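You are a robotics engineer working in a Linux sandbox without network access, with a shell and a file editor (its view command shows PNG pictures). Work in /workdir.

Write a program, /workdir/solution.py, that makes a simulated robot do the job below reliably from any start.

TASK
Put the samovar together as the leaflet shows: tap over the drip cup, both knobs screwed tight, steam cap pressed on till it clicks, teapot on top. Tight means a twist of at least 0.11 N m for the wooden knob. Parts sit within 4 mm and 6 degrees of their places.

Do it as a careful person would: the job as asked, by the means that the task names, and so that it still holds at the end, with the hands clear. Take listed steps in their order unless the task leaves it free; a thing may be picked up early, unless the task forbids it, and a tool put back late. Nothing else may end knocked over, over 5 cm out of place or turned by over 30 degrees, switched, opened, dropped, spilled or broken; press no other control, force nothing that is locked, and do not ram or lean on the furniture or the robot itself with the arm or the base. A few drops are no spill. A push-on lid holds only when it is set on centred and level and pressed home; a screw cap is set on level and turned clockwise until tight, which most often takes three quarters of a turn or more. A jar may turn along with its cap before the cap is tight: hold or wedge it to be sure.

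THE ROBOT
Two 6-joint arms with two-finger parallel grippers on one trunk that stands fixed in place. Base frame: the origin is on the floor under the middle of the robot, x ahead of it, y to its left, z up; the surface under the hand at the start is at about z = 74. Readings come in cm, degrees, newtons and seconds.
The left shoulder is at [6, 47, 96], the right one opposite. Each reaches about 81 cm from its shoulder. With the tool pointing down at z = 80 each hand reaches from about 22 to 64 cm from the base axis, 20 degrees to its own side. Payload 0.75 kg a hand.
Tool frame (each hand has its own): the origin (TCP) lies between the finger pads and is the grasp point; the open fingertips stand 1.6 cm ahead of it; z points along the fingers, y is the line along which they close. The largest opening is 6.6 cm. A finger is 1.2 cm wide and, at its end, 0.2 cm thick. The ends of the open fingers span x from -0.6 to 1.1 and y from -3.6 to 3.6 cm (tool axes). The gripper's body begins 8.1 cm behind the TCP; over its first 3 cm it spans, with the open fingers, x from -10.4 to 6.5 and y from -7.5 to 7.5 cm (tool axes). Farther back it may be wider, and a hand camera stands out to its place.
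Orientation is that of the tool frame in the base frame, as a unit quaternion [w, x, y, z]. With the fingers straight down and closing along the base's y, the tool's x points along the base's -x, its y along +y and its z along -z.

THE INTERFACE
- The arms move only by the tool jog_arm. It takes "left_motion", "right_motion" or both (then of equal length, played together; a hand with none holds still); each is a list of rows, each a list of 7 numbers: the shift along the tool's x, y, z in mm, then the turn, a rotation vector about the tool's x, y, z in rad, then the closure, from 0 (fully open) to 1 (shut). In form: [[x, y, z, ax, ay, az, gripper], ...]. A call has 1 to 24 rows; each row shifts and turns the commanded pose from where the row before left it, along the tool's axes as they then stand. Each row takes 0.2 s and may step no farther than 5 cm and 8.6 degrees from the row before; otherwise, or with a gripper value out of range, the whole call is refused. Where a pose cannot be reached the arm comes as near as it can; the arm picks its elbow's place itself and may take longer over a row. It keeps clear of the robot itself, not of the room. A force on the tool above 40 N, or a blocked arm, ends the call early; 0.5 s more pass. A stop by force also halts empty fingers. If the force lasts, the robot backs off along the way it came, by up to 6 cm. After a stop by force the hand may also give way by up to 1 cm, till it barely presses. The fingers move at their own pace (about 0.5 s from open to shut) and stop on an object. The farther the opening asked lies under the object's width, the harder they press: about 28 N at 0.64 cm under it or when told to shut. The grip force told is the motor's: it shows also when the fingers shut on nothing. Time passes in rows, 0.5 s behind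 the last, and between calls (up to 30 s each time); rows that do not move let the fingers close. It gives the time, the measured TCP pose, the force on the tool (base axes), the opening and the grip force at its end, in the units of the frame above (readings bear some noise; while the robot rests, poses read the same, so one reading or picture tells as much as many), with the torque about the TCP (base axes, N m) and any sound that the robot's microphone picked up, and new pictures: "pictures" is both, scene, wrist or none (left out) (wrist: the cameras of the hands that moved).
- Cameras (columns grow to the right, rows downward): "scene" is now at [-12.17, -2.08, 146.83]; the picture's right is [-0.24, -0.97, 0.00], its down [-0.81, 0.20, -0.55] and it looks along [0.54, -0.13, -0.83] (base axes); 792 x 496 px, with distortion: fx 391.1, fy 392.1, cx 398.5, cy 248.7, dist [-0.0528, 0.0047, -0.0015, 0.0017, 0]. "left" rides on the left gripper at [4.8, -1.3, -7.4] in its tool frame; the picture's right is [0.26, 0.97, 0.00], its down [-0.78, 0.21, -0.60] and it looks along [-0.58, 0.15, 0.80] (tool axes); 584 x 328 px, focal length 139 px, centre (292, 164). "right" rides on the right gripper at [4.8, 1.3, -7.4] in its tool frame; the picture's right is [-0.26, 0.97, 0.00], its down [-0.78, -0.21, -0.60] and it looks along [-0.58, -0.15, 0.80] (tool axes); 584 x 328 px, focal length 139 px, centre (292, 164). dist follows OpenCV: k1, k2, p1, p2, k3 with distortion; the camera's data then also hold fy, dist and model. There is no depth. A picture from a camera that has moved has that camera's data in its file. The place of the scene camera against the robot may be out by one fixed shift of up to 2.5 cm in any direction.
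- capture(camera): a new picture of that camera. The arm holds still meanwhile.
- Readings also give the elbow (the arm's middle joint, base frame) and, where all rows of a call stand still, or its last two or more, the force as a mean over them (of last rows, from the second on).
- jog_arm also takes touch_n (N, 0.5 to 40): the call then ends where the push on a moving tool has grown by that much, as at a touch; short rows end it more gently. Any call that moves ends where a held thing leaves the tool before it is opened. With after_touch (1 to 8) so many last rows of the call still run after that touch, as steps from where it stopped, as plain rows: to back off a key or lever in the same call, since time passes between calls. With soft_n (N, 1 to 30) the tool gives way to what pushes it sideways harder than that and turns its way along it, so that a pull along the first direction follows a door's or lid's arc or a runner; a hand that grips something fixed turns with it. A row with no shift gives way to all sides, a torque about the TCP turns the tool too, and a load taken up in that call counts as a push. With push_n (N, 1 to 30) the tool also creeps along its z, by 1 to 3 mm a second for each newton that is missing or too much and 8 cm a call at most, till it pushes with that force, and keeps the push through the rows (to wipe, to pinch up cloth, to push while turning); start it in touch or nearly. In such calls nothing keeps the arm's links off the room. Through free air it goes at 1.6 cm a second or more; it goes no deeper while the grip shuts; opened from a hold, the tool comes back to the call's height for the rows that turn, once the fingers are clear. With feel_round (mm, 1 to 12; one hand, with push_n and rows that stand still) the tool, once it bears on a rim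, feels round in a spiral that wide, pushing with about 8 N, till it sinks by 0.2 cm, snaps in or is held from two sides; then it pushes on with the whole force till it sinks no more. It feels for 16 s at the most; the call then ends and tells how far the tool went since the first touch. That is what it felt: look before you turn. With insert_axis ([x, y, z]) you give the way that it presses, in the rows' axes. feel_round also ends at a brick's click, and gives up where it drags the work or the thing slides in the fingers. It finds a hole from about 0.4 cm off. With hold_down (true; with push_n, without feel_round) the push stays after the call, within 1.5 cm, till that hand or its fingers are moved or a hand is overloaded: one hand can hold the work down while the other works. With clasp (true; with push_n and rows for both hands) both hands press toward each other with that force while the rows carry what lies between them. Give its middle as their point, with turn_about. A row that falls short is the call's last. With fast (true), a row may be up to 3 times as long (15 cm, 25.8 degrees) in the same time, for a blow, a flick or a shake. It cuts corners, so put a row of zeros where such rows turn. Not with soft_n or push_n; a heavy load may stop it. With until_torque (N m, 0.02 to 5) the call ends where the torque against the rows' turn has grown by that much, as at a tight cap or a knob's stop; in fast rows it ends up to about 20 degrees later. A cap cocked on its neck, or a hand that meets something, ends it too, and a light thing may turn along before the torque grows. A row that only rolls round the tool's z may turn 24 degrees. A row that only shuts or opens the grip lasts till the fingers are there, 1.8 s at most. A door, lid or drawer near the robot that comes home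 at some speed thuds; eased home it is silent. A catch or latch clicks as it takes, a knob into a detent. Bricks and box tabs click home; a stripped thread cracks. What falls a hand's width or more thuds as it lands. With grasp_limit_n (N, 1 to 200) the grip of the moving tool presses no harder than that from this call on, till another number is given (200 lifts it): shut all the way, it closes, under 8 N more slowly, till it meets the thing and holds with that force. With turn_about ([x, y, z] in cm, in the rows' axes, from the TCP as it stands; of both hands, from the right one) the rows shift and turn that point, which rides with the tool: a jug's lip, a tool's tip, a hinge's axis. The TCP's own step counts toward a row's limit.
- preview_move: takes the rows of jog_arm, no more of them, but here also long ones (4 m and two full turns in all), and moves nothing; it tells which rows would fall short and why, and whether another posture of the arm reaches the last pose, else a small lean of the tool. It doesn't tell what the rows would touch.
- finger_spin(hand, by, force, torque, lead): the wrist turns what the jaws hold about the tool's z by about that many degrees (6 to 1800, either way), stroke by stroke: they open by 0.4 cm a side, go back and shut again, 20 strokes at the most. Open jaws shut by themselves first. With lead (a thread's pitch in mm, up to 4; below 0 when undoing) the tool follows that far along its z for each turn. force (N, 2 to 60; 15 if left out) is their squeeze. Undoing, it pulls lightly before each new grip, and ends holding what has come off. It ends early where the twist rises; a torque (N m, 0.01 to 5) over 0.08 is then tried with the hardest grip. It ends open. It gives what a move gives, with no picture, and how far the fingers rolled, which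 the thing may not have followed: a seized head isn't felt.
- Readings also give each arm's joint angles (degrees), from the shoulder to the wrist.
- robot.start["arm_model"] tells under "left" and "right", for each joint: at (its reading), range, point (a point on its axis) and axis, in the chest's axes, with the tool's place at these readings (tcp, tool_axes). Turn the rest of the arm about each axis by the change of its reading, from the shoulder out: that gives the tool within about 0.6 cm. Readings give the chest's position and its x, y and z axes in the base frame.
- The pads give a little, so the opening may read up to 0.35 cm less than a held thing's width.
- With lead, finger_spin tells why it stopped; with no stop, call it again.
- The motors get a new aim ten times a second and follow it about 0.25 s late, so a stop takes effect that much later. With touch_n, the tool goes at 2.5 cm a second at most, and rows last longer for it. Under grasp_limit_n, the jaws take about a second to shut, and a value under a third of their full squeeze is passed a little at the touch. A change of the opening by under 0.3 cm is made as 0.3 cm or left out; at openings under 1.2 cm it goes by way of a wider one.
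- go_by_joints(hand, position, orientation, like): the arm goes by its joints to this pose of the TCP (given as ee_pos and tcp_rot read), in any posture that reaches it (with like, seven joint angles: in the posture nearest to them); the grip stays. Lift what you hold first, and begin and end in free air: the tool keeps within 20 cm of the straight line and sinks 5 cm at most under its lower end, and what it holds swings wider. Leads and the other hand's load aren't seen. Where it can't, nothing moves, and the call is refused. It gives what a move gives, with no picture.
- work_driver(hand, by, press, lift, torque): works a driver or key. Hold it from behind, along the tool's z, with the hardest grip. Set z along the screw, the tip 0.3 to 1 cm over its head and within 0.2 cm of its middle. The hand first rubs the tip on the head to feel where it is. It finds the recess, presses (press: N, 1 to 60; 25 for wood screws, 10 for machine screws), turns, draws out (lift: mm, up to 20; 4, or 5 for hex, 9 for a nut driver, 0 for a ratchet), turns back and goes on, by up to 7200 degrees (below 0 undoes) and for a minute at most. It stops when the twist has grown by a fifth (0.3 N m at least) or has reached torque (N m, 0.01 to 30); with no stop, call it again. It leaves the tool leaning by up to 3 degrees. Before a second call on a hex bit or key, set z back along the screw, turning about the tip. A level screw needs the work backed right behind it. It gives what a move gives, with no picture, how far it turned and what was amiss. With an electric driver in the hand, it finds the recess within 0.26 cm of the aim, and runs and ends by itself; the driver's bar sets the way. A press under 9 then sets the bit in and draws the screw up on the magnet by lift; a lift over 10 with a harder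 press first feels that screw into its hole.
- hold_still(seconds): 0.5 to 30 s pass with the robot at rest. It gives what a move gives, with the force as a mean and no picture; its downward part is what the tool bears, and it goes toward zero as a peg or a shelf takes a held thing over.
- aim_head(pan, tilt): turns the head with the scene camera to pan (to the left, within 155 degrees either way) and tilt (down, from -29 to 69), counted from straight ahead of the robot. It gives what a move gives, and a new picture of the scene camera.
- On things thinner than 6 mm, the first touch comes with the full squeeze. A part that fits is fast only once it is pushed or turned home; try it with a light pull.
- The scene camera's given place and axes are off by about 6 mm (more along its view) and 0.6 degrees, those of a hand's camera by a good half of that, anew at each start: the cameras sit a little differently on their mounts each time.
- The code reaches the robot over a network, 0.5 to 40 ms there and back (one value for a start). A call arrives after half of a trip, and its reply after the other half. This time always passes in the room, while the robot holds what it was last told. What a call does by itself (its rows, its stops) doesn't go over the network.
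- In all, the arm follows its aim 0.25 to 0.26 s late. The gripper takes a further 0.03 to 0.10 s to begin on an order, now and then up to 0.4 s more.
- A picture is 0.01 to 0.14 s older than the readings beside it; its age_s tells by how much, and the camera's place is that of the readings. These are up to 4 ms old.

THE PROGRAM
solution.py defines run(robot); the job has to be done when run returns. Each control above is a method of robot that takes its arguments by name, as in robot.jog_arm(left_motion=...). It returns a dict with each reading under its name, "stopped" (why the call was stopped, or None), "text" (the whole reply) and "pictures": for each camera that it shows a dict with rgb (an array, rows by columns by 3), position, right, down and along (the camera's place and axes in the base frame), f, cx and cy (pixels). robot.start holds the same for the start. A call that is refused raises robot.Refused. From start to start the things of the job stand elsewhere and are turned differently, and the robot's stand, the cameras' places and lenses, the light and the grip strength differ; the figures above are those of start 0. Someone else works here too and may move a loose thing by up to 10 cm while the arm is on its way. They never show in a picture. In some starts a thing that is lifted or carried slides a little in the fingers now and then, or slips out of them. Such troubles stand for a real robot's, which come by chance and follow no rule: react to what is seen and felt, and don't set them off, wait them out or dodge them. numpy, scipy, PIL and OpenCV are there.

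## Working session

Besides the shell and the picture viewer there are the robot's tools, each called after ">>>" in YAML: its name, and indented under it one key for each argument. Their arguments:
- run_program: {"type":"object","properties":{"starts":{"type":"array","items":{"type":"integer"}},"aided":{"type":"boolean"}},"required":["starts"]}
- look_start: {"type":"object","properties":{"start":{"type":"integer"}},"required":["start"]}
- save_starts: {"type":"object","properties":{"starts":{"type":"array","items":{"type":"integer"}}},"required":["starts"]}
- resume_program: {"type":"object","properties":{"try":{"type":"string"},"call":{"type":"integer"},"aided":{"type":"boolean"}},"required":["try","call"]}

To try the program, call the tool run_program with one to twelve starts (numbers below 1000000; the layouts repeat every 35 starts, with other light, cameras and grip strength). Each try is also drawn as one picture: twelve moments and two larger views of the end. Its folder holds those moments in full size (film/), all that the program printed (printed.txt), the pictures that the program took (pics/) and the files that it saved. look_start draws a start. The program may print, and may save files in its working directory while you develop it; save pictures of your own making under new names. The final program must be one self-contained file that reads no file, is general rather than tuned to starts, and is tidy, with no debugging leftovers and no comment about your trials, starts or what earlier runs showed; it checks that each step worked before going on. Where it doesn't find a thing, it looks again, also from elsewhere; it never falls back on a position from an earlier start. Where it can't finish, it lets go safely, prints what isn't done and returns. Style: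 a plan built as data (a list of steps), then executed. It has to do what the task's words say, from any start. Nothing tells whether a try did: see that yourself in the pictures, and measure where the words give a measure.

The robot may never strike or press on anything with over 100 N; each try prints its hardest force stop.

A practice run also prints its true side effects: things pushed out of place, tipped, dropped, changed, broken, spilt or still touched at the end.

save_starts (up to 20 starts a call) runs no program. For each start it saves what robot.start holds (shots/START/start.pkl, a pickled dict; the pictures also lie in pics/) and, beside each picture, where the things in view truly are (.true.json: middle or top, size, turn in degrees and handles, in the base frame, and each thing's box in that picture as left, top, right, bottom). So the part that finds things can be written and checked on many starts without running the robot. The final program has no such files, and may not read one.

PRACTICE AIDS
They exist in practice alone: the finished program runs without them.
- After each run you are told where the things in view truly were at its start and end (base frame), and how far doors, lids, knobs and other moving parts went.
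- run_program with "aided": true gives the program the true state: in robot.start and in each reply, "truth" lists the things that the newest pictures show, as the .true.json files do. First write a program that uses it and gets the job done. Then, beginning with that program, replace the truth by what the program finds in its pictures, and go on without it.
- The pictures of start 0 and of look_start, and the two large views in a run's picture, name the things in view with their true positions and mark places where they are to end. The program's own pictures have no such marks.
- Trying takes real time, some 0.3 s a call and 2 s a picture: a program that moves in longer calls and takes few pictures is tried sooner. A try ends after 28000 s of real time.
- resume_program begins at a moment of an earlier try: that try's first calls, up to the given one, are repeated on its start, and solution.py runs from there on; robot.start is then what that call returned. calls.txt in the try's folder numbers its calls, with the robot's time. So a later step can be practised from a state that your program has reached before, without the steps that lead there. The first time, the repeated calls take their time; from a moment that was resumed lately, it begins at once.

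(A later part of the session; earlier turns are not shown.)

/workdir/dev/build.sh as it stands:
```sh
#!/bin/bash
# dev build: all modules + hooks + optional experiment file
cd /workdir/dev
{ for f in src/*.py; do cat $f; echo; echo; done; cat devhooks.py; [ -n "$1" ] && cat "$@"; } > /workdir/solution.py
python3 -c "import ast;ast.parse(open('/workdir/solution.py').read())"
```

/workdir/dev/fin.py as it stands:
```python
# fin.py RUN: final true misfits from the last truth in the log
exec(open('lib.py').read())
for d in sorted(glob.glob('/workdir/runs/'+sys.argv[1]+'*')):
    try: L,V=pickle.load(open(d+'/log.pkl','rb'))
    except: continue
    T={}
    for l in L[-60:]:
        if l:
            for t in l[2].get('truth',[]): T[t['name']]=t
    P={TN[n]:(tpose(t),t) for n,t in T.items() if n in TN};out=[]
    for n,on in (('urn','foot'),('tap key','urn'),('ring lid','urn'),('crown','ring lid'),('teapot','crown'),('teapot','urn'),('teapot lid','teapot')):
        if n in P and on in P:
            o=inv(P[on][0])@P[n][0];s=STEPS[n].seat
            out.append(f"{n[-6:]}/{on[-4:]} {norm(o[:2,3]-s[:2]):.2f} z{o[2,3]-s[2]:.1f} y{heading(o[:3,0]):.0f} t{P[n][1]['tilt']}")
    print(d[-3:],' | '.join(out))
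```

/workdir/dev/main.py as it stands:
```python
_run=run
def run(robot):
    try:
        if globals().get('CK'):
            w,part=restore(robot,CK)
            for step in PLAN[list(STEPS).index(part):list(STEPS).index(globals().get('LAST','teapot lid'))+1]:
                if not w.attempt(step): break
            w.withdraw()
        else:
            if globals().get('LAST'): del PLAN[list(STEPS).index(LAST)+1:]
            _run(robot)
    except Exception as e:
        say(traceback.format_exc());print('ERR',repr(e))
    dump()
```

>>> run_program:
  starts: [334,335,337,345,350,363,366]
  aided: true

```text
start 334: the program ran to its end; ended at 569 s after 319 calls; force stops 0; side effects: sam key is still touched; picture: runs/066_start334/film.png
truly, at the start (base frame, cm): samovar foot middle [53.3, 12.2, 77.1], turned -85.0 degrees; ash pan middle [35.5, 3.3, 75.0], turned -70.0 degrees; iron grate middle [39.7, -7.3, 75.4], turned -92.0 degrees; samovar urn middle [57.6, 38.2, 82.9], turned 158.0 degrees; ring lid middle [57.5, -9.1, 75.7], turned -180.0 degrees; samovar crown middle [61.5, -27.6, 76.2], turned 67.0 degrees; small teapot middle [44.5, -28.2, 77.9], turned -46.0 degrees; small teapot lid middle [30.3, -26.4, 75.6], turned -104.0 degrees; tap key middle [35.1, 30.1, 77.1], turned 48.0 degrees; wooden knob middle [32.1, -15.4, 75.2], turned 168.0 degrees; wooden knob middle [38.3, 37.3, 75.2], turned -75.0 degrees; steam cap middle [45.2, -15.0, 75.0], turned -37.0 degrees; key block middle [35.0, 46.0, 75.1], turned -90.0 degrees
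truly, at the end (base frame, cm): samovar foot middle [53.3, 12.2, 77.1], turned -85.0 degrees; ash pan middle [35.5, 3.3, 75.0], turned -70.0 degrees; iron grate middle [39.7, -7.3, 75.4], turned -92.0 degrees; samovar urn middle [57.6, 38.2, 82.9], turned 158.0 degrees; ring lid middle [57.5, -9.1, 75.7], turned -180.0 degrees; samovar crown middle [61.5, -27.6, 76.2], turned 67.0 degrees; small teapot middle [44.5, -28.2, 77.9], turned -46.0 degrees; small teapot lid middle [30.3, -26.4, 75.6], turned -104.0 degrees; tap key middle [47.7, 55.5, 80.0], turned -158.0 degrees; wooden knob middle [32.1, -15.4, 75.2], turned 168.0 degrees; wooden knob middle [38.3, 37.3, 75.2], turned -75.0 degrees; steam cap middle [45.2, -15.0, 75.0], turned -37.0 degrees; key block middle [35.0, 46.0, 75.1], turned -90.0 degrees
IN HAND 29 0 0
 fell ([38.7, 31.2, 74.8], 99)
42 the tap key has moved
IN HAND 112 0 0
 fell ([36.0, 16.7, 75.3], 75)
IN HAND 159 76 75
 fell ([47.1, 26.6, 75.3], 75)
171 something is in the way to the tap key
179 something is in the way to the tap key
IN HAND 192 76 75
 fell ([33.0, 28.1, 74.8], 99)
RELAY 2 226 tilt 20 64 -> (99, array([-0.5,  0.2, -0. ])) 0
RELAY 3 253 tilt 1 80 -> (99, array([-1.1,  0.6, -0. ])) 1
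IN HAND 319 0 0

start 335: the program ran to its end; ended at 788 s after 499 calls; force stops 0; side effects: sam key is still touched; picture: runs/066_start335/film.png
truly, at the start (base frame, cm): samovar foot middle [54.3, -2.2, 77.1], turned -93.0 degrees; ash pan middle [35.9, -23.6, 75.0], turned -116.0 degrees; iron grate middle [45.4, -22.6, 75.4], turned -76.0 degrees; samovar urn middle [65.9, 24.4, 82.9], turned -180.0 degrees; ring lid middle [59.7, -21.7, 75.7], turned -93.0 degrees; samovar crown middle [58.5, -48.7, 76.2], turned 92.0 degrees; small teapot middle [45.8, -42.1, 77.9], turned 105.0 degrees; small teapot lid middle [36.0, -9.0, 75.6], turned -177.0 degrees; tap key middle [54.4, 44.3, 77.1], turned -131.0 degrees; wooden knob middle [41.1, -15.2, 75.2], turned -10.0 degrees; wooden knob middle [35.7, 13.8, 75.2], turned 40.0 degrees; steam cap middle [41.6, 12.5, 75.0], turned -104.0 degrees; key block middle [40.0, 36.0, 75.1], turned -90.0 degrees
truly, at the end (base frame, cm): samovar foot middle [54.3, -2.2, 77.1], turned -93.0 degrees; ash pan middle [35.9, -23.6, 75.0], turned -116.0 degrees; iron grate middle [45.4, -22.6, 75.4], turned -76.0 degrees; samovar urn middle [65.9, 24.4, 82.9], turned -180.0 degrees; ring lid middle [59.7, -21.7, 75.7], turned -93.0 degrees; samovar crown middle [58.5, -48.7, 76.2], turned 92.0 degrees; small teapot middle [45.8, -42.1, 77.9], turned 105.0 degrees; small teapot lid middle [36.0, -9.0, 75.6], turned -177.0 degrees; tap key middle [55.2, 37.9, 77.4], turned -40.0 degrees; wooden knob middle [41.1, -15.2, 75.2], turned -10.0 degrees; wooden knob middle [35.7, 13.8, 75.2], turned 40.0 degrees; steam cap middle [41.6, 12.5, 75.0], turned -104.0 degrees; key block middle [40.0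, 36.0, 75.1], turned -90.0 degrees
IN HAND 32 1 0
 fell ([41.0, 23.1, 74.8], 99)
RELAY 2 67 tilt 0 81 -> (99, array([-0.5, -0.2, -0. ])) 0
RELAY 3 94 tilt 1 80 -> (99, array([-0.8,  0.1, -0. ])) 2
RELAY 2 121 tilt 18 96 -> (99, array([-0.2, -0. , -0. ])) 0
IN HAND 161 99 99
 fell ([42.8, 27.8, 74.8], 99)
RELAY 2 195 tilt 0 81 -> (99, array([-0.2,  0. , -0. ])) 0
RELAY 3 222 tilt 21 60 -> (99, array([-0.6, -0.1, -0. ])) 1
250 something is in the way to the tap key
256 something is in the way to the tap key
IN HAND 273 99 99
 fell ([46.0, 26.7, 74.8], 99)
RELAY 2 308 tilt 18 96 -> (99, array([-0.6,  0. , -0. ])) -1
RELAY 3 339 tilt 1 80 -> (99, array([-0.5,  0. , -0. ])) 2
RELAY 2 368 tilt 18 96 -> (99, array([-0. ,  0.1, -0. ])) 0
404 the left arm was stopped: stopped in row 5 (left hand): the held thing left the tool; the commanded pose is now the measured one
IN HAND 423 99 99
 fell ([49.9, 22.1, 74.8], 99)
RELAY 2 458 tilt 42 47 -> (99, array([-0.3,  0.1, -0. ])) 4
RELAY 3 483 tilt 1 80 -> (99, array([-0.2, -0.3, -0. ])) 0
IN HAND 499 99 100

start 337: the program ran to its end; ended at 1292 s after 849 calls; force stops 0; side effects: none; picture: runs/066_start337/film.png
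truly, at the start (base frame, cm): samovar foot middle [46.4, 0.0, 77.1], turned -76.0 degrees; ash pan middle [27.7, -7.2, 75.0], turned 31.0 degrees; iron grate middle [24.7, -21.7, 75.4], turned -60.0 degrees; samovar urn middle [59.9, 23.8, 82.9], turned 2.0 degrees; ring lid middle [53.0, -23.0, 75.7], turned -122.0 degrees; samovar crown middle [57.2, -45.4, 76.2], turned -150.0 degrees; small teapot middle [40.6, -44.6, 77.9], turned 78.0 degrees; small teapot lid middle [27.2, -33.1, 75.6], turned -16.0 degrees; tap key middle [31.8, 23.7, 77.1], turned -5.0 degrees; wooden knob middle [36.2, 16.2, 75.2], turned -140.0 degrees; wooden knob middle [29.7, 8.4, 75.2], turned -115.0 degrees; steam cap middle [38.7, -15.4, 75.0], turned 42.0 degrees; key block middle [30.0, 36.0, 75.1], turned -90.0 degrees
truly, at the end (base frame, cm): samovar foot middle [31.4, 1.7, 77.1], turned -90.0 degrees; samovar urn middle [33.4, 1.6, 88.3], turned -87.0 degrees; ring lid middle [37.2, 1.9, 93.5], turned -89.0 degrees; samovar crown middle [37.2, 1.9, 97.4], turned -26.0 degrees; small teapot middle [37.2, 2.0, 102.3], turned -88.0 degrees; small teapot lid middle [37.3, 2.1, 107.2], turned -134.0 degrees; tap key middle [24.9, 1.1, 86.7], turned 91.0 degrees; wooden knob middle [37.1, 8.1, 94.6], turned -88.0 degrees; wooden knob middle [37.3, -4.3, 94.6], turned 114.0 degrees; steam cap middle [31.4, 1.8, 93.9], turned -43.0 degrees; key block middle [30.0, 36.0, 75.1], turned -90.0 degrees
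foot: not in sight: teapot
grate: the right arm was stopped: stopped in row 16 (right hand): the held thing left the tool; the commanded pose is now the measured one
The samovar is put together.

start 345: the program ran to its end; ended at 1241 s after 816 calls; force stops 0; side effects: none; picture: runs/066_start345/film.png
truly, at the start (base frame, cm): samovar foot middle [48.7, 2.2, 77.1], turned -99.0 degrees; ash pan middle [35.6, -32.0, 75.0], turned 86.0 degrees; iron grate middle [37.9, -20.3, 75.4], turned -110.0 degrees; samovar urn middle [57.1, 30.0, 82.9], turned 154.0 degrees; ring lid middle [53.8, -22.1, 75.7], turned -96.0 degrees; samovar crown middle [54.7, -42.2, 76.2], turned 65.0 degrees; small teapot middle [30.8, -47.1, 77.9], turned -88.0 degrees; small teapot lid middle [28.9, -9.5, 75.6], turned 58.0 degrees; tap key middle [35.9, 20.2, 77.1], turned -89.0 degrees; wooden knob middle [29.2, 22.1, 75.2], turned -95.0 degrees; wooden knob middle [30.8, 1.3, 75.2], turned 108.0 degrees; steam cap middle [38.6, -13.1, 75.0], turned 33.0 degrees; key block middle [30.0, 36.0, 75.1], turned -90.0 degrees
truly, at the end (base frame, cm): samovar foot middle [29.3, 9.6, 77.1], turned -128.0 degrees; samovar urn middle [30.9, 8.3, 88.3], turned -127.0 degrees; ring lid middle [33.7, 5.9, 93.5], turned -127.0 degrees; samovar crown middle [33.8, 6.0, 97.4], turned 46.0 degrees; small teapot middle [33.8, 6.1, 102.3], turned -128.0 degrees; small teapot lid middle [33.7, 6.3, 107.2], turned -38.0 degrees; tap key middle [24.1, 13.4, 86.7], turned 53.0 degrees; wooden knob middle [30.0, 1.0, 94.6], turned -136.0 degrees; wooden knob middle [37.4, 10.9, 94.6], turned 72.0 degrees; steam cap middle [29.1, 9.4, 93.9], turned -80.0 degrees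; key block middle [30.0, 36.0, 75.1], turned -90.0 degrees
The samovar is put together.

start 350: the program ran to its end; ended at 1332 s after 890 calls; force stops 0; side effects: none; picture: runs/066_start350/film.png
truly, at the start (base frame, cm): samovar foot middle [43.6, -3.5, 77.1], turned -94.0 degrees; ash pan middle [33.3, -17.0, 75.0], turned 45.0 degrees; iron grate middle [34.0, -26.5, 75.4], turned -90.0 degrees; samovar urn middle [64.2, 21.4, 82.9], turned 72.0 degrees; ring lid middle [49.3, -22.4, 75.7], turned -106.0 degrees; samovar crown middle [54.1, -45.6, 76.2], turned -54.0 degrees; small teapot middle [36.0, -52.8, 77.9], turned -168.0 degrees; small teapot lid middle [24.9, -34.7, 75.6], turned 122.0 degrees; tap key middle [39.6, 27.8, 77.1], turned 54.0 degrees; wooden knob middle [33.3, 9.0, 75.2], turned 133.0 degrees; wooden knob middle [26.3, -10.9, 75.2], turned 72.0 degrees; steam cap middle [62.4, -2.8, 75.0], turned 96.0 degrees; key block middle [30.0, 31.0, 75.1], turned -90.0 degrees
truly, at the end (base frame, cm): samovar foot middle [30.7, -0.6, 77.1], turned -80.0 degrees; samovar urn middle [32.8, -0.1, 88.3], turned -83.0 degrees; ring lid middle [36.5, 0.4, 93.5], turned -81.0 degrees; samovar crown middle [36.5, 0.3, 97.4], turned 59.0 degrees; small teapot middle [36.6, 0.5, 102.3], turned -82.0 degrees; small teapot lid middle [36.7, 0.6, 107.2], turned -4.0 degrees; tap key middle [24.4, -1.1, 86.7], turned -81.0 degrees; wooden knob middle [35.6, 6.5, 94.6], turned -100.0 degrees; wooden knob middle [37.5, -5.7, 94.6], turned -9.0 degrees; steam cap middle [30.8, -0.5, 93.9], turned 31.0 degrees; key block middle [30.0, 31.0, 75.1], turned -90.0 degrees
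The samovar is put together.

start 363: the program ran to its end; ended at 1323 s after 873 calls; force stops 0; side effects: none; picture: runs/066_start363/film.png
truly, at the start (base frame, cm): samovar foot middle [53.1, 1.0, 77.1], turned -90.0 degrees; ash pan middle [36.6, -17.9, 75.0], turned -28.0 degrees; iron grate middle [45.3, -18.9, 75.4], turned -88.0 degrees; samovar urn middle [68.6, 28.2, 82.9], turned 158.0 degrees; ring lid middle [61.9, -17.9, 75.7], turned -43.0 degrees; samovar crown middle [65.0, -46.8, 76.2], turned 157.0 degrees; small teapot middle [49.8, -40.3, 77.9], turned -76.0 degrees; small teapot lid middle [38.2, -29.7, 75.6], turned -97.0 degrees; tap key middle [49.0, 43.9, 77.1], turned 40.0 degrees; wooden knob middle [43.3, 13.8, 75.2], turned -56.0 degrees; wooden knob middle [36.4, 6.6, 75.2], turned -133.0 degrees; steam cap middle [33.1, -10.2, 75.0], turned -51.0 degrees; key block middle [40.0, 36.0, 75.1], turned -90.0 degrees
truly, at the end (base frame, cm): samovar foot middle [33.4, 3.7, 77.1], turned -104.0 degrees; samovar urn middle [35.4, 3.2, 88.3], turned -104.0 degrees; ring lid middle [38.9, 2.4, 93.5], turned -104.0 degrees; samovar crown middle [39.0, 2.2, 97.4], turned -130.0 degrees; small teapot middle [39.3, 2.3, 102.3], turned -104.0 degrees; small teapot lid middle [39.3, 2.3, 107.2], turned 173.0 degrees; tap key middle [27.1, 5.1, 86.7], turned -104.0 degrees; wooden knob middle [40.4, 8.4, 94.6], turned 54.0 degrees; wooden knob middle [37.5, -3.7, 94.6], turned -99.0 degrees; steam cap middle [33.3, 3.7, 93.9], turned -110.0 degrees; key block middle [40.0, 36.0, 75.1], turned -90.0 degrees
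urn: the urn does not show where it was
The samovar is put together.

start 366: the program ran to its end; ended at 1318 s after 881 calls; force stops 0; side effects: none; picture: runs/066_start366/film.png
truly, at the start (base frame, cm): samovar foot middle [44.7, 4.9, 77.1], turned -91.0 degrees; ash pan middle [29.8, -11.9, 75.0], turned 64.0 degrees; iron grate middle [33.0, -23.6, 75.4], turned -79.0 degrees; samovar urn middle [54.6, 34.2, 82.9], turned -122.0 degrees; ring lid middle [51.1, -11.7, 75.7], turned -96.0 degrees; samovar crown middle [58.1, -36.7, 76.2], turned 130.0 degrees; small teapot middle [37.4, -41.2, 77.9], turned -22.0 degrees; small teapot lid middle [45.4, -26.5, 75.6], turned -139.0 degrees; tap key middle [31.8, 18.4, 77.1], turned 83.0 degrees; wooden knob middle [27.0, 12.8, 75.2], turned 16.0 degrees; wooden knob middle [25.3, -3.3, 75.2], turned -80.0 degrees; steam cap middle [38.3, -11.0, 75.0], turned -104.0 degrees; key block middle [30.0, 41.0, 75.1], turned -90.0 degrees
truly, at the end (base frame, cm): samovar foot middle [30.5, 5.3, 77.1], turned -107.0 degrees; samovar urn middle [32.5, 4.7, 88.3], turned -106.0 degrees; ring lid middle [36.0, 3.6, 93.5], turned -106.0 degrees; samovar crown middle [36.1, 3.6, 97.4], turned -128.0 degrees; small teapot middle [36.0, 3.6, 102.3], turned -106.0 degrees; small teapot lid middle [36.0, 3.6, 107.2], turned -5.0 degrees; tap key middle [24.3, 7.1, 86.7], turned 73.0 degrees; wooden knob middle [37.7, 9.6, 94.6], turned -152.0 degrees; wooden knob middle [34.4, -2.4, 94.6], turned -56.0 degrees; steam cap middle [30.5, 5.2, 93.9], turned 168.0 degrees; key block middle [30.0, 41.0, 75.1], turned -90.0 degrees
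The samovar is put together.
```

```bash
cd /workdir/dev; for s in 337 345 350 363 366; do echo == $s; awk '/LEG steam cap.*True/{p=1} p&&/placed steam/{exit} p' ../runs/066_start$s/say.txt | grep -E "LEG|  press|SOUND|opened" | sed 's/\[ */[/g; s/  */ /g; s/ \]/]/g; s/\([0-9]*\.[0-9][0-9]\)[0-9]*/\1/g' | cut -c1-120 | (head -3; tail -3); python3 fin.py 066_start$s; done 2>&1 | cut -c1-260
```

```text
== 337
[640] LEG steam cap right cost 2.7 True [39. -15. 74.] -> [32. 2. 93.] yaw -89 lean 0 tilt 30
[673] opened [0.08 0.05 0.07 0.46 -0.04 -0.3]
[685] press 9.24 96.52 [0.5, 2.0, 9.9] [0.25 0.07 -0.17]
337 urn/foot 0.14 z0.0 y3 t0 | ap key/urn 0.08 z-0.0 y178 t0 | ng lid/urn 0.10 z-0.0 y-2 t0 | crown/ lid 0.00 z-0.0 y63 t0 | teapot/rown 0.14 z0.0 y-62 t0 | teapot/urn 0.25 z15.8 y-1 t0 | ot lid/apot 0.12 z-0.1 y-46 t0
== 345
[630] LEG steam cap right cost 2.8 True [39. -13. 74.] -> [30. 10. 93.] yaw -112 lean 0 tilt 30
[659] opened [0.07 0.05 -0.13 0.38 0.84 -0.05]
[674] press 5.41 96.47 [-0.5, -3.2, 4.8] [0.09 0.25 -0.27]
345 urn/foot 0.05 z-0.0 y1 t0 | ap key/urn 0.05 z0.0 y-180 t0 | ng lid/urn 0.26 z0.0 y0 t0 | crown/ lid 0.14 z-0.0 y173 t0 | teapot/rown 0.14 z0.0 y-174 t0 | teapot/urn 0.16 z15.8 y-1 t0 | ot lid/apot 0.21 z-0.1 y90 t0
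== 350
[689] LEG steam cap right cost 5.2 True [63. -3. 74.] -> [32. -1. 93.] yaw -65 lean 0 tilt 48
[719] opened [-0.13 0.07 -0.03 0.02 -1.44 -0.34]
[736] press 7.6 96.57 [2.2, 3.3, 9.8] [-0.03 0.16 -0.14]
350 urn/foot 0.09 z-0.0 y-3 t0 | ap key/urn 0.03 z0.0 y2 t0 | ng lid/urn 0.08 z0.0 y2 t0 | crown/ lid 0.10 z-0.0 y140 t0 | teapot/rown 0.26 z0.0 y-141 t0 | teapot/urn 0.18 z15.8 y1 t0 | ot lid/apot 0.12 z-0.1 y78 t0
== 363
[667] LEG steam cap right cost 6.0 True [33. -11. 74.] -> [33. 4. 93.] yaw -59 lean 0 tilt 40
[705] opened [-0.14 -0.11 0.03 -0.48 -0.73 -0.22]
[727] press 10.53 96.49 [2.1, -3.6, 11.0] [-0.1 0.02 -0.26]
363 urn/foot 0.04 z-0.0 y-0 t0 | ap key/urn 0.18 z0.0 y-0 t0 | ng lid/urn 0.22 z0.0 y-0 t0 | crown/ lid 0.22 z-0.0 y-26 t0 | teapot/rown 0.34 z0.0 y26 t0 | teapot/urn 0.23 z15.8 y-0 t0 | ot lid/apot 0.05 z-0.1 y-83 t0
== 366
[660] LEG steam cap right cost 2.9 True [38. -11. 74.] -> [31. 6. 93.] yaw -94 lean 0 tilt 30
[694] opened [-0.11 -0. -0.07 -0.12 0.51 0.22]
[706] press 5.97 96.46 [0.7, 2.9, 5.7] [0.12 -0.06 -0.24]
366 urn/foot 0.08 z-0.0 y1 t0 | ap key/urn 0.10 z0.0 y179 t0 | ng lid/urn 0.16 z0.0 y-0 t0 | crown/ lid 0.10 z-0.0 y-22 t0 | teapot/rown 0.10 z0.0 y22 t0 | teapot/urn 0.14 z15.8 y-0 t0 | ot lid/apot 0.04 z-0.1 y101 t0
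```

```bash
cd /workdir/dev; cat fin.py; for d in ../runs/06[3456]_start*; do python3 fin.py $(basename $d) 2>/dev/null; done > fins.txt; python3 - <<'E'
import re,collections,numpy as np
D=collections.defaultdict(list)
for l in open('fins.txt'):
    if l.count('|')<6: continue
    for p in l[4:].split('|'):
        m=re.match(r'\s*(.*?) (\d+\.\d+) z(\S+) y(\S+)',p)
        if float(m[2])<2: D[m[1]].append((float(m[2]),abs((float(m[4])+90)%180-90)))
for k,v in D.items(): v=np.array(v);print(k,len(v),np.sort(v[:,0])[-7:],np.sort(v[:,1])[-4:])
E
```

```text
# fin.py RUN: final true misfits from the last truth in the log
exec(open('lib.py').read())
for d in sorted(glob.glob('/workdir/runs/'+sys.argv[1]+'*')):
    try: L,V=pickle.load(open(d+'/log.pkl','rb'))
    except: continue
    T={}
    for l in L[-60:]:
        if l:
            for t in l[2].get('truth',[]): T[t['name']]=t
    P={TN[n]:(tpose(t),t) for n,t in T.items() if n in TN};out=[]
    for n,on in (('urn','foot'),('tap key','urn'),('ring lid','urn'),('crown','ring lid'),('teapot','crown'),('teapot','urn'),('teapot lid','teapot')):
        if n in P and on in P:
            o=inv(P[on][0])@P[n][0];s=STEPS[n].seat
            out.append(f"{n[-6:]}/{on[-4:]} {norm(o[:2,3]-s[:2]):.2f} z{o[2,3]-s[2]:.1f} y{heading(o[:3,0]):.0f} t{P[n][1]['tilt']}")
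    print(d[-3:],' | '.join(out))
urn/foot 41 [0.16 0.17 0.17 0.2  0.21 0.21 0.23] [3. 3. 3. 3.]
ap key/urn 39 [0.11 0.11 0.12 0.13 0.15 0.15 0.18] [2. 2. 2. 2.]
ng lid/urn 39 [0.26 0.26 0.28 0.29 0.29 0.3  0.33] [2. 2. 2. 3.]
crown/ lid 38 [0.22 0.22 0.3  0.3  0.32 0.32 0.36] [81. 87. 89. 89.]
teapot/rown 37 [0.21 0.22 0.26 0.26 0.33 0.33 0.34] [80. 82. 86. 86.]
teapot/urn 37 [0.23 0.24 0.25 0.27 0.29 0.33 0.4 ] [2. 2. 2. 2.]
ot lid/apot 37 [0.14 0.14 0.14 0.16 0.18 0.18 0.21] [84. 88. 88. 90.]
```

```bash
cd /workdir/dev; echo > last.py; ./build.sh main.py last.py; df -h /workdir | tail -1; du -sh ../runs
```

```text
/dev/vda        252G   26G   56G  32% /
24G	../runs
```

>>> run_program:
  starts: [333,336,338,339,340,341,342,343,344,346,347,348]
  aided: true

```text
start 333: the program ran to its end; ended at 1344 s after 896 calls; force stops 0; side effects: none; picture: runs/067_start333/film.png
truly, at the start (base frame, cm): samovar foot middle [43.6, -3.2, 77.1], turned -86.0 degrees; ash pan middle [37.1, -16.1, 75.0], turned -86.0 degrees; iron grate middle [33.7, -25.3, 75.4], turned -96.0 degrees; samovar urn middle [58.6, 23.1, 82.9], turned -76.0 degrees; ring lid middle [52.9, -23.7, 75.7], turned 58.0 degrees; samovar crown middle [57.1, -49.2, 76.2], turned 19.0 degrees; small teapot middle [36.5, -45.6, 77.9], turned -137.0 degrees; small teapot lid middle [24.7, -26.3, 75.6], turned 157.0 degrees; tap key middle [21.6, 12.3, 77.1], turned -61.0 degrees; wooden knob middle [38.7, 33.4, 75.2], turned 100.0 degrees; wooden knob middle [27.3, -14.7, 75.2], turned 94.0 degrees; steam cap middle [31.6, -32.9, 75.0], turned -116.0 degrees; key block middle [30.0, 31.0, 75.1], turned -90.0 degrees
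truly, at the end (base frame, cm): samovar foot middle [31.8, 0.0, 77.1], turned -86.0 degrees; samovar urn middle [34.0, 0.1, 88.3], turned -85.0 degrees; ring lid middle [37.7, 0.3, 93.5], turned -85.0 degrees; samovar crown middle [37.7, 0.3, 97.4], turned 98.0 degrees; small teapot middle [37.7, 0.2, 102.3], turned -85.0 degrees; small teapot lid middle [37.8, 0.4, 107.2], turned 72.0 degrees; tap key middle [25.5, -0.6, 86.7], turned -84.0 degrees; wooden knob middle [37.2, 6.5, 94.6], turned -80.0 degrees; wooden knob middle [38.3, -5.9, 94.6], turned 25.0 degrees; steam cap middle [32.0, -0.2, 93.9], turned 40.0 degrees; key block middle [30.0, 31.0, 75.1], turned -90.0 degrees
The samovar is put together.

start 336: the program ran to its end; ended at 1264 s after 823 calls; force stops 0; side effects: none; picture: runs/067_start336/film.png
truly, at the start (base frame, cm): samovar foot middle [43.0, 12.7, 77.1], turned -98.0 degrees; ash pan middle [63.5, 15.7, 75.0], turned 35.0 degrees; iron grate middle [34.5, -8.6, 75.4], turned 110.0 degrees; samovar urn middle [54.1, 38.2, 82.9], turned 3.0 degrees; ring lid middle [51.6, -7.1, 75.7], turned -95.0 degrees; samovar crown middle [57.4, -33.1, 76.2], turned -118.0 degrees; small teapot middle [38.2, -33.0, 77.9], turned -172.0 degrees; small teapot lid middle [34.5, -22.1, 75.6], turned -91.0 degrees; tap key middle [30.4, 36.4, 77.1], turned 35.0 degrees; wooden knob middle [36.3, 29.6, 75.2], turned -80.0 degrees; wooden knob middle [25.1, 11.3, 75.2], turned -34.0 degrees; steam cap middle [24.6, -12.3, 75.0], turned -161.0 degrees; key block middle [30.0, 46.0, 75.1], turned -90.0 degrees
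truly, at the end (base frame, cm): samovar foot middle [29.8, 8.6, 77.1], turned -130.0 degrees; samovar urn middle [31.4, 7.3, 88.3], turned -129.0 degrees; ring lid middle [34.2, 5.0, 93.5], turned -131.0 degrees; samovar crown middle [34.3, 5.0, 97.4], turned -8.0 degrees; small teapot middle [34.5, 4.9, 102.3], turned -129.0 degrees; small teapot lid middle [34.5, 5.0, 107.2], turned -174.0 degrees; tap key middle [24.8, 12.6, 86.7], turned 50.0 degrees; wooden knob middle [38.3, 9.6, 94.6], turned -133.0 degrees; wooden knob middle [30.1, 0.3, 94.6], turned -156.0 degrees; steam cap middle [29.8, 8.8, 93.9], turned 85.0 degrees; key block middle [30.0, 46.0, 75.1], turned -90.0 degrees
The samovar is put together.

start 338: the program ran to its end; ended at 1452 s after 929 calls; force stops 0; side effects: none; picture: runs/067_start338/film.png
truly, at the start (base frame, cm): samovar foot middle [48.8, -9.8, 77.1], turned -91.0 degrees; ash pan middle [29.9, -33.5, 75.0], turned -94.0 degrees; iron grate middle [39.0, -25.9, 75.4], turned 151.0 degrees; samovar urn middle [58.8, 21.0, 82.9], turned 110.0 degrees; ring lid middle [56.3, -33.7, 75.7], turned -95.0 degrees; samovar crown middle [62.3, -50.7, 76.2], turned -50.0 degrees; small teapot middle [37.0, -49.5, 77.9], turned -179.0 degrees; small teapot lid middle [39.7, -36.0, 75.6], turned -12.0 degrees; tap key middle [37.4, 38.6, 77.1], turned 146.0 degrees; wooden knob middle [33.7, 18.4, 75.2], turned 160.0 degrees; wooden knob middle [39.3, 11.0, 75.2], turned 5.0 degrees; steam cap middle [34.5, 3.7, 75.0], turned -47.0 degrees; key block middle [35.0, 26.0, 75.1], turned -90.0 degrees
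truly, at the end (base frame, cm): samovar foot middle [32.0, 0.3, 77.1], turned -92.0 degrees; samovar urn middle [34.2, 0.2, 88.3], turned -93.0 degrees; ring lid middle [37.8, -0.1, 93.5], turned -93.0 degrees; samovar crown middle [37.8, -0.1, 97.4], turned 7.0 degrees; small teapot middle [38.1, 0.0, 102.3], turned -93.0 degrees; small teapot lid middle [38.2, 0.0, 107.2], turned -76.0 degrees; tap key middle [25.7, 0.7, 86.7], turned 87.0 degrees; wooden knob middle [38.2, 6.1, 94.6], turned 82.0 degrees; wooden knob middle [37.5, -6.2, 94.6], turned 78.0 degrees; steam cap middle [32.1, 0.2, 93.9], turned -88.0 degrees; key block middle [35.0, 26.0, 75.1], turned -90.0 degrees
The samovar is put together.

start 339: the program ran to its end; ended at 1595 s after 1025 calls; force stops 0; side effects: none; picture: runs/067_start339/film.png
truly, at the start (base frame, cm): samovar foot middle [60.3, 19.0, 77.1], turned 63.0 degrees; ash pan middle [30.6, 26.0, 75.0], turned -165.0 degrees; iron grate middle [22.5, -11.5, 75.4], turned -88.0 degrees; samovar urn middle [56.7, 46.3, 82.9], turned 168.0 degrees; ring lid middle [47.1, -14.2, 75.7], turned 178.0 degrees; samovar crown middle [50.4, -35.6, 76.2], turned -145.0 degrees; small teapot middle [34.4, -36.2, 77.9], turned -70.0 degrees; small teapot lid middle [30.7, -12.3, 75.6], turned -8.0 degrees; tap key middle [27.0, 35.0, 77.1], turned 16.0 degrees; wooden knob middle [37.5, 15.2, 75.2], turned 84.0 degrees; wooden knob middle [21.7, 53.8, 75.2], turned 175.0 degrees; steam cap middle [33.2, 3.1, 75.0], turned -158.0 degrees; key block middle [25.0, 46.0, 75.1], turned -90.0 degrees
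truly, at the end (base frame, cm): samovar foot middle [33.8, 1.8, 77.1], turned 64.0 degrees; samovar urn middle [31.7, 2.7, 88.3], turned 60.0 degrees; ring lid middle [28.6, 4.5, 93.5], turned 61.0 degrees; samovar crown middle [28.5, 4.4, 97.4], turned -27.0 degrees; small teapot middle [28.6, 4.6, 102.3], turned 63.0 degrees; small teapot lid middle [28.7, 4.7, 107.2], turned -67.0 degrees; tap key middle [39.1, -1.5, 86.7], turned 60.0 degrees; wooden knob middle [25.6, -1.0, 94.6], turned 33.0 degrees; wooden knob middle [31.6, 9.9, 94.6], turned -134.0 degrees; steam cap middle [33.7, 1.6, 93.9], turned -159.0 degrees; key block middle [25.0, 46.0, 75.1], turned -90.0 degrees
grate: the right arm was stopped: stopped in row 12 (right hand): the held thing left the tool; the commanded pose is now the measured one
teapot: the right arm was stopped: stopped in row 8 (right hand): the held thing left the tool; the commanded pose is now the measured one
The samovar is put together.

start 340: the program ran to its end; ended at 1342 s after 872 calls; force stops 0; side effects: none; picture: runs/067_start340/film.png
truly, at the start (base frame, cm): samovar foot middle [43.1, 6.0, 77.1], turned -90.0 degrees; ash pan middle [30.4, 19.9, 75.0], turned -15.0 degrees; iron grate middle [35.4, -11.8, 75.4], turned 104.0 degrees; samovar urn middle [61.3, 29.4, 82.9], turned -74.0 degrees; ring lid middle [51.9, -14.0, 75.7], turned -92.0 degrees; samovar crown middle [55.1, -31.1, 76.2], turned -119.0 degrees; small teapot middle [38.4, -33.9, 77.9], turned 112.0 degrees; small teapot lid middle [25.5, -28.0, 75.6], turned 117.0 degrees; tap key middle [25.5, 29.9, 77.1], turned -127.0 degrees; wooden knob middle [27.6, -5.9, 75.2], turned 109.0 degrees; wooden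 knob middle [39.1, 35.2, 75.2], turned 57.0 degrees; steam cap middle [56.0, -2.9, 75.0], turned 19.0 degrees; leaflet middle [74.0, -29.3, 87.3], turned -95.0 degrees; key block middle [30.0, 41.0, 75.1], turned -90.0 degrees
truly, at the end (base frame, cm): samovar foot middle [31.0, 4.9, 77.1], turned -105.0 degrees; samovar urn middle [33.0, 4.3, 88.3], turned -105.0 degrees; ring lid middle [36.5, 3.5, 93.5], turned -105.0 degrees; samovar crown middle [36.5, 3.3, 97.4], turned -14.0 degrees; small teapot middle [36.6, 3.1, 102.3], turned -106.0 degrees; small teapot lid middle [36.7, 3.1, 107.2], turned -18.0 degrees; tap key middle [24.8, 6.6, 86.7], turned -105.0 degrees; wooden knob middle [34.9, -2.5, 94.6], turned 118.0 degrees; wooden knob middle [38.1, 9.5, 94.6], turned -129.0 degrees; steam cap middle [30.9, 5.0, 93.9], turned -11.0 degrees; key block middle [30.0, 41.0, 75.1], turned -90.0 degrees
The samovar is put together.

start 341: the program ran to its end; ended at 1361 s after 878 calls; force stops 0; side effects: none; picture: runs/067_start341/film.png
truly, at the start (base frame, cm): samovar foot middle [42.0, 8.9, 77.1], turned -95.0 degrees; ash pan middle [26.5, -5.4, 75.0], turned 6.0 degrees; iron grate middle [34.6, -13.7, 75.4], turned 2.0 degrees; samovar urn middle [52.8, 33.6, 82.9], turned -93.0 degrees; ring lid middle [53.6, -8.9, 75.7], turned -96.0 degrees; samovar crown middle [50.3, -27.5, 76.2], turned 165.0 degrees; small teapot middle [35.8, -37.9, 77.9], turned -77.0 degrees; small teapot lid middle [35.8, -24.8, 75.6], turned 4.0 degrees; tap key middle [29.4, 50.5, 77.1], turned -158.0 degrees; wooden knob middle [44.3, 52.0, 75.2], turned 149.0 degrees; wooden knob middle [24.5, 6.1, 75.2], turned 37.0 degrees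; steam cap middle [25.9, 14.4, 75.0], turned 35.0 degrees; key block middle [30.0, 41.0, 75.1], turned -90.0 degrees
truly, at the end (base frame, cm): samovar foot middle [30.1, 4.0, 77.1], turned -96.0 degrees; samovar urn middle [32.3, 3.8, 88.3], turned -97.0 degrees; ring lid middle [35.9, 3.4, 93.5], turned -97.0 degrees; samovar crown middle [36.0, 3.2, 97.4], turned 111.0 degrees; small teapot middle [36.1, 3.3, 102.3], turned -97.0 degrees; small teapot lid middle [36.1, 3.3, 107.2], turned -78.0 degrees; tap key middle [23.9, 4.8, 86.7], turned 83.0 degrees; wooden knob middle [36.6, 9.5, 94.6], turned -115.0 degrees; wooden knob middle [35.2, -2.8, 94.6], turned -92.0 degrees; steam cap middle [30.1, 4.0, 93.9], turned 91.0 degrees; key block middle [30.0, 41.0, 75.1], turned -90.0 degrees
The samovar is put together.

start 342: the program ran to its end; ended at 1377 s after 919 calls; force stops 0; side effects: none; picture: runs/067_start342/film.png
truly, at the start (base frame, cm): samovar foot middle [49.0, 10.6, 77.1], turned -89.0 degrees; ash pan middle [29.9, 12.4, 75.0], turned 132.0 degrees; iron grate middle [36.6, -10.0, 75.4], turned 8.0 degrees; samovar urn middle [52.8, 38.4, 82.9], turned 0.0 degrees; ring lid middle [51.7, -7.6, 75.7], turned 12.0 degrees; samovar crown middle [59.5, -33.5, 76.2], turned 42.0 degrees; small teapot middle [40.4, -34.1, 77.9], turned -33.0 degrees; small teapot lid middle [30.6, -20.5, 75.6], turned 87.0 degrees; tap key middle [32.0, 56.4, 77.1], turned -10.0 degrees; wooden knob middle [29.2, 49.6, 75.2], turned -92.0 degrees; wooden knob middle [35.9, 22.0, 75.2], turned 138.0 degrees; steam cap middle [42.8, -22.4, 75.0], turned 116.0 degrees; key block middle [35.0, 46.0, 75.1], turned -90.0 degrees
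truly, at the end (base frame, cm): samovar foot middle [31.3, -0.1, 77.1], turned -74.0 degrees; samovar urn middle [33.3, 0.4, 88.3], turned -74.0 degrees; ring lid middle [36.8, 1.6, 93.5], turned -73.0 degrees; samovar crown middle [36.9, 1.5, 97.4], turned 121.0 degrees; small teapot middle [37.0, 1.5, 102.3], turned -74.0 degrees; small teapot lid middle [37.0, 1.6, 107.2], turned -1.0 degrees; tap key middle [25.1, -1.9, 86.7], turned -74.0 degrees; wooden knob middle [35.0, 7.5, 94.6], turned -57.0 degrees; wooden knob middle [38.6, -4.4, 94.6], turned 58.0 degrees; steam cap middle [31.2, -0.1, 93.9], turned -46.0 degrees; key block middle [35.0, 46.0, 75.1], turned -90.0 degrees
The samovar is put together.

start 343: the program ran to its end; ended at 1462 s after 942 calls; force stops 0; side effects: none; picture: runs/067_start343/film.png
truly, at the start (base frame, cm): samovar foot middle [53.5, 5.8, 77.1], turned -121.0 degrees; ash pan middle [38.6, -20.2, 75.0], turned -144.0 degrees; iron grate middle [29.7, -14.5, 75.4], turned -95.0 degrees; samovar urn middle [52.5, 36.6, 82.9], turned 77.0 degrees; ring lid middle [53.8, -16.2, 75.7], turned -179.0 degrees; samovar crown middle [51.3, -31.9, 76.2], turned 167.0 degrees; small teapot middle [38.9, -35.7, 77.9], turned 81.0 degrees; small teapot lid middle [26.1, -29.2, 75.6], turned 62.0 degrees; tap key middle [34.5, 38.6, 77.1], turned -8.0 degrees; wooden knob middle [36.6, -2.9, 75.2], turned 17.0 degrees; wooden knob middle [32.5, 14.2, 75.2], turned 62.0 degrees; steam cap middle [27.5, -41.0, 75.0], turned 180.0 degrees; key block middle [30.0, 36.0, 75.1], turned -90.0 degrees
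truly, at the end (base frame, cm): samovar foot middle [29.7, 2.5, 77.1], turned -121.0 degrees; samovar urn middle [31.6, 1.4, 88.3], turned -120.0 degrees; ring lid middle [34.7, -0.4, 93.5], turned -119.0 degrees; samovar crown middle [34.8, -0.4, 97.4], turned 139.0 degrees; small teapot middle [34.9, -0.4, 102.3], turned -120.0 degrees; small teapot lid middle [34.9, -0.4, 107.2], turned -58.0 degrees; tap key middle [24.3, 5.6, 86.7], turned 60.0 degrees; wooden knob middle [31.7, -5.8, 94.6], turned 50.0 degrees; wooden knob middle [37.8, 5.0, 94.6], turned 14.0 degrees; steam cap middle [29.7, 2.5, 93.9], turned 104.0 degrees; key block middle [30.0, 36.0, 75.1], turned -90.0 degrees
The samovar is put together.

start 344: the program ran to its end; ended at 1417 s after 941 calls; force stops 0; side effects: none; picture: runs/067_start344/film.png
truly, at the start (base frame, cm): samovar foot middle [52.5, 2.1, 77.1], turned 91.0 degrees; ash pan middle [23.0, 6.0, 75.0], turned -118.0 degrees; iron grate middle [31.9, -4.0, 75.4], turned 104.0 degrees; samovar urn middle [60.0, 27.5, 82.9], turned 156.0 degrees; ring lid middle [37.1, -21.2, 75.7], turned -93.0 degrees; samovar crown middle [53.3, -34.9, 76.2], turned -109.0 degrees; small teapot middle [38.3, -47.7, 77.9], turned 75.0 degrees; small teapot lid middle [21.5, -18.5, 75.6], turned -102.0 degrees; tap key middle [30.9, 34.2, 77.1], turned 82.0 degrees; wooden knob middle [29.8, 23.3, 75.2], turned -165.0 degrees; wooden knob middle [31.5, 8.0, 75.2], turned -140.0 degrees; steam cap middle [28.7, -32.6, 75.0], turned -15.0 degrees; key block middle [25.0, 36.0, 75.1], turned -90.0 degrees; leaflet middle [71.2, -26.9, 87.3], turned -88.0 degrees
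truly, at the end (base frame, cm): samovar foot middle [39.2, 3.2, 77.1], turned 121.0 degrees; samovar urn middle [37.4, 2.2, 88.3], turned 122.0 degrees; ring lid middle [34.3, 0.1, 93.5], turned 123.0 degrees; samovar crown middle [34.1, 0.2, 97.4], turned -3.0 degrees; small teapot middle [34.2, 0.3, 102.3], turned 124.0 degrees; small teapot lid middle [34.2, 0.3, 107.2], turned -175.0 degrees; tap key middle [44.6, 6.8, 86.7], turned -59.0 degrees; wooden knob middle [30.9, 5.3, 94.6], turned 135.0 degrees; wooden knob middle [37.6, -5.2, 94.6], turned -37.0 degrees; steam cap middle [39.2, 3.2, 93.9], turned 168.0 degrees; key block middle [25.0, 36.0, 75.1], turned -90.0 degrees
teapot: the teapot has moved
The samovar is put together.

start 346: the program ran to its end; ended at 1390 s after 919 calls; force stops 0; side effects: none; picture: runs/067_start346/film.png
truly, at the start (base frame, cm): samovar foot middle [71.2, 16.1, 77.1], turned 85.0 degrees; ash pan middle [50.0, 13.5, 75.0], turned 149.0 degrees; iron grate middle [32.2, -5.9, 75.4], turned 81.0 degrees; samovar urn middle [49.9, 41.7, 82.9], turned -176.0 degrees; ring lid middle [51.0, -4.7, 75.7], turned -90.0 degrees; samovar crown middle [55.9, -20.9, 76.2], turned -71.0 degrees; small teapot middle [31.8, -17.2, 77.9], turned -171.0 degrees; small teapot lid middle [31.6, 2.8, 75.6], turned 82.0 degrees; tap key middle [43.4, 58.0, 77.1], turned 8.0 degrees; wooden knob middle [25.8, 22.4, 75.2], turned -176.0 degrees; wooden knob middle [31.3, 12.8, 75.2], turned 161.0 degrees; steam cap middle [45.1, 22.9, 75.0], turned 94.0 degrees; key block middle [30.0, 51.0, 75.1], turned -90.0 degrees; leaflet middle [74.8, -15.0, 87.3], turned -90.0 degrees
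truly, at the end (base frame, cm): samovar foot middle [34.3, 7.3, 77.1], turned 84.0 degrees; samovar urn middle [32.3, 7.4, 88.3], turned 84.0 degrees; ring lid middle [28.5, 7.9, 93.5], turned 81.0 degrees; samovar crown middle [28.5, 7.7, 97.4], turned -9.0 degrees; small teapot middle [28.6, 7.8, 102.3], turned 84.0 degrees; small teapot lid middle [28.7, 7.7, 107.2], turned -60.0 degrees; tap key middle [40.7, 6.5, 86.7], turned 83.0 degrees; wooden knob middle [27.5, 1.7, 94.6], turned 125.0 degrees; wooden knob middle [29.5, 14.0, 94.6], turned 131.0 degrees; key block middle [30.0, 51.0, 75.1], turned -90.0 degrees
crown: the crown has moved
The samovar is put together.

start 347: the program ran to its end; ended at 1339 s after 905 calls; force stops 0; side effects: none; picture: runs/067_start347/film.png
truly, at the start (base frame, cm): samovar foot middle [44.8, -3.7, 77.1], turned 12.0 degrees; ash pan middle [28.5, -18.2, 75.0], turned -145.0 degrees; iron grate middle [36.4, -29.5, 75.4], turned -125.0 degrees; samovar urn middle [54.9, 29.0, 82.9], turned -162.0 degrees; ring lid middle [57.1, -32.0, 75.7], turned -21.0 degrees; samovar crown middle [60.4, -51.8, 76.2], turned -70.0 degrees; small teapot middle [43.7, -54.4, 77.9], turned -106.0 degrees; small teapot lid middle [32.2, -45.1, 75.6], turned -101.0 degrees; tap key middle [31.8, 9.7, 77.1], turned -109.0 degrees; wooden knob middle [56.6, -2.6, 75.2], turned 65.0 degrees; wooden knob middle [66.6, -15.4, 75.2], turned -85.0 degrees; steam cap middle [59.2, -14.0, 75.0], turned -40.0 degrees; key block middle [35.0, 26.0, 75.1], turned -90.0 degrees
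truly, at the end (base frame, cm): samovar foot middle [40.8, 0.4, 77.1], turned 45.0 degrees; samovar urn middle [39.2, 1.8, 88.3], turned 42.0 degrees; ring lid middle [36.8, 4.5, 93.5], turned 43.0 degrees; samovar crown middle [36.7, 4.4, 97.4], turned 19.0 degrees; small teapot middle [36.9, 4.6, 102.3], turned 43.0 degrees; small teapot lid middle [36.8, 4.6, 107.2], turned 166.0 degrees; tap key middle [44.9, -4.6, 86.7], turned -137.0 degrees; wooden knob middle [41.3, 8.7, 94.6], turned -159.0 degrees; wooden knob middle [32.3, 0.2, 94.6], turned 17.0 degrees; key block middle [35.0, 26.0, 75.1], turned -90.0 degrees
crown: the crown has moved
The samovar is put together.

start 348: the program ran to its end; ended at 1973 s after 743 calls; force stops 0; side effects: none; picture: runs/067_start348/film.png
truly, at the start (base frame, cm): samovar foot middle [55.7, 5.0, 77.1], turned 99.0 degrees; ash pan middle [36.7, 8.4, 75.0], turned -58.0 degrees; iron grate middle [43.3, -19.4, 75.4], turned 173.0 degrees; samovar urn middle [67.0, 41.7, 82.9], turned -143.0 degrees; ring lid middle [62.5, -14.7, 75.7], turned -94.0 degrees; samovar crown middle [58.6, -31.0, 76.2], turned -179.0 degrees; small teapot middle [43.5, -37.2, 77.9], turned 177.0 degrees; small teapot lid middle [62.0, -43.5, 75.6], turned -156.0 degrees; tap key middle [45.7, 44.2, 77.1], turned 147.0 degrees; wooden knob middle [36.9, 25.9, 75.2], turned -79.0 degrees; wooden knob middle [54.6, 18.4, 75.2], turned -151.0 degrees; steam cap middle [46.3, 19.7, 75.0], turned -44.0 degrees; key block middle [40.0, 41.0, 75.1], turned -90.0 degrees
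truly, at the end (base frame, cm): samovar foot middle [45.8, 12.6, 77.1], turned 99.0 degrees; iron grate middle [39.9, 11.5, 79.8], turned -77.0 degrees; samovar urn middle [58.3, 37.6, 82.6], turned -142.0 degrees; ring lid middle [58.5, -16.7, 75.7], turned -25.0 degrees; samovar crown middle [58.6, -31.0, 76.2], turned -179.0 degrees; small teapot middle [43.5, -37.2, 77.9], turned 177.0 degrees; small teapot lid middle [62.0, -43.5, 75.6], turned -156.0 degrees; tap key middle [45.7, 44.2, 77.1], turned 147.0 degrees; wooden knob middle [51.2, 51.8, 75.8], turned 95.0 degrees; wooden knob middle [43.3, 55.8, 75.8], turned 112.0 degrees; steam cap middle [54.4, 43.5, 75.0], turned -93.0 degrees; key block middle [40.0, 41.0, 75.1], turned -90.0 degrees
foot: the second knob has moved
urn: not in sight: urn
urn: not in sight: urn
urn: not in sight: urn
urn: not in sight: urn
urn: the urn does not show where it was
urn: not in sight: urn
urn: not in sight: urn
urn: the urn does not show where it was
urn: not in sight: urn
urn: not in sight: urn
Not done: urn, tap key, ring lid, first knob, second knob, steam cap, crown, teapot, teapot lid
```

```bash
cd /workdir/dev; grep -n "STEP\|TROUBLE\|LEG\|STOPPED\|SLIDE\|SOUND" ../runs/067_start348/say.txt | tail -42 | head -30 | cut -c1-150
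```

```text
1:[0] STEP foot t 0.0
86:[17] LEG ash pan left cost 6.2 False [36.  9. 74.] -> [48. 30. 74.] yaw 23 lean 0 tilt 0
138:[45] LEG ring lid right cost 9.8 False [ 62. -15.  74.] -> [ 58. -17.  74.] yaw -25 lean 0 tilt 20
180:[77] LEG first knob left cost 7.0 False [36. 28. 75.] -> [51. 52. 74.] yaw -86 lean 0 tilt 55
221:[106] LEG second knob left cost 13.1 False [56. 19. 75.] -> [43. 53. 75.] yaw 5 lean 92 tilt 2
235:[114] TROUBLE the second knob has moved
236:[116] STEP foot t 238.8
237:[116] LEG second knob left cost 14.0 False [60. 15. 75.] -> [39. 56. 75.] yaw -37 lean 92 tilt 2
268:[144] LEG second knob left cost 7.4 False [39. 56. 75.] -> [43. 56. 74.] yaw -102 lean 0 tilt 55
303:[172] LEG steam cap left cost 6.7 False [46. 20. 74.] -> [54. 44. 74.] yaw -48 lean 0 tilt 10
372:[217] SLIDE foot left cost 0.2 True [49.57  4.1  73.96] yaw 98 -> [39.   12.   73.96] yaw 98 tilt 10
390:[240] STEP ash pan t 470.7
391:[240] LEG ash pan left cost 1.3 True [48. 30. 74.] -> [40. 12. 76.] yaw -97 lean 0 tilt 0
448:[283] STEP grate t 544.1
449:[283] LEG grate right cost 1.9 True [ 43. -19.  74.] -> [40. 12. 78.] yaw 113 lean 1 tilt 31
505:[321] STEP urn t 598.6
554:[347] SLIDE urn left cost 0.4 True [69.14 38.68 74.  ] yaw -143 -> [57.13 34.68 74.  ] yaw -143 tilt 30
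585:[367] LEG urn left cost 1.5 True [58. 35. 74.] -> [40. 12. 79.] yaw 98 lean 1 tilt 30
591:[370] TROUBLE not in sight: urn
592:[372] STEP urn t 721.0
747:[418] TROUBLE not in sight: urn
755:[421] STEP urn t 882.1
912:[465] TROUBLE not in sight: urn
913:[466] STEP urn t 1035.2
1070:[511] TROUBLE not in sight: urn
1071:[511] STEP urn t 1191.6
1122:[529] LEG urn left cost 7.9 False [67. 38. 76.] -> [48. 30. 74.] yaw 133 lean 0 tilt 10
1139:[535] TROUBLE the urn does not show where it was
1147:[537] STEP urn t 1267.4
1304:[581] TROUBLE not in sight: urn
```

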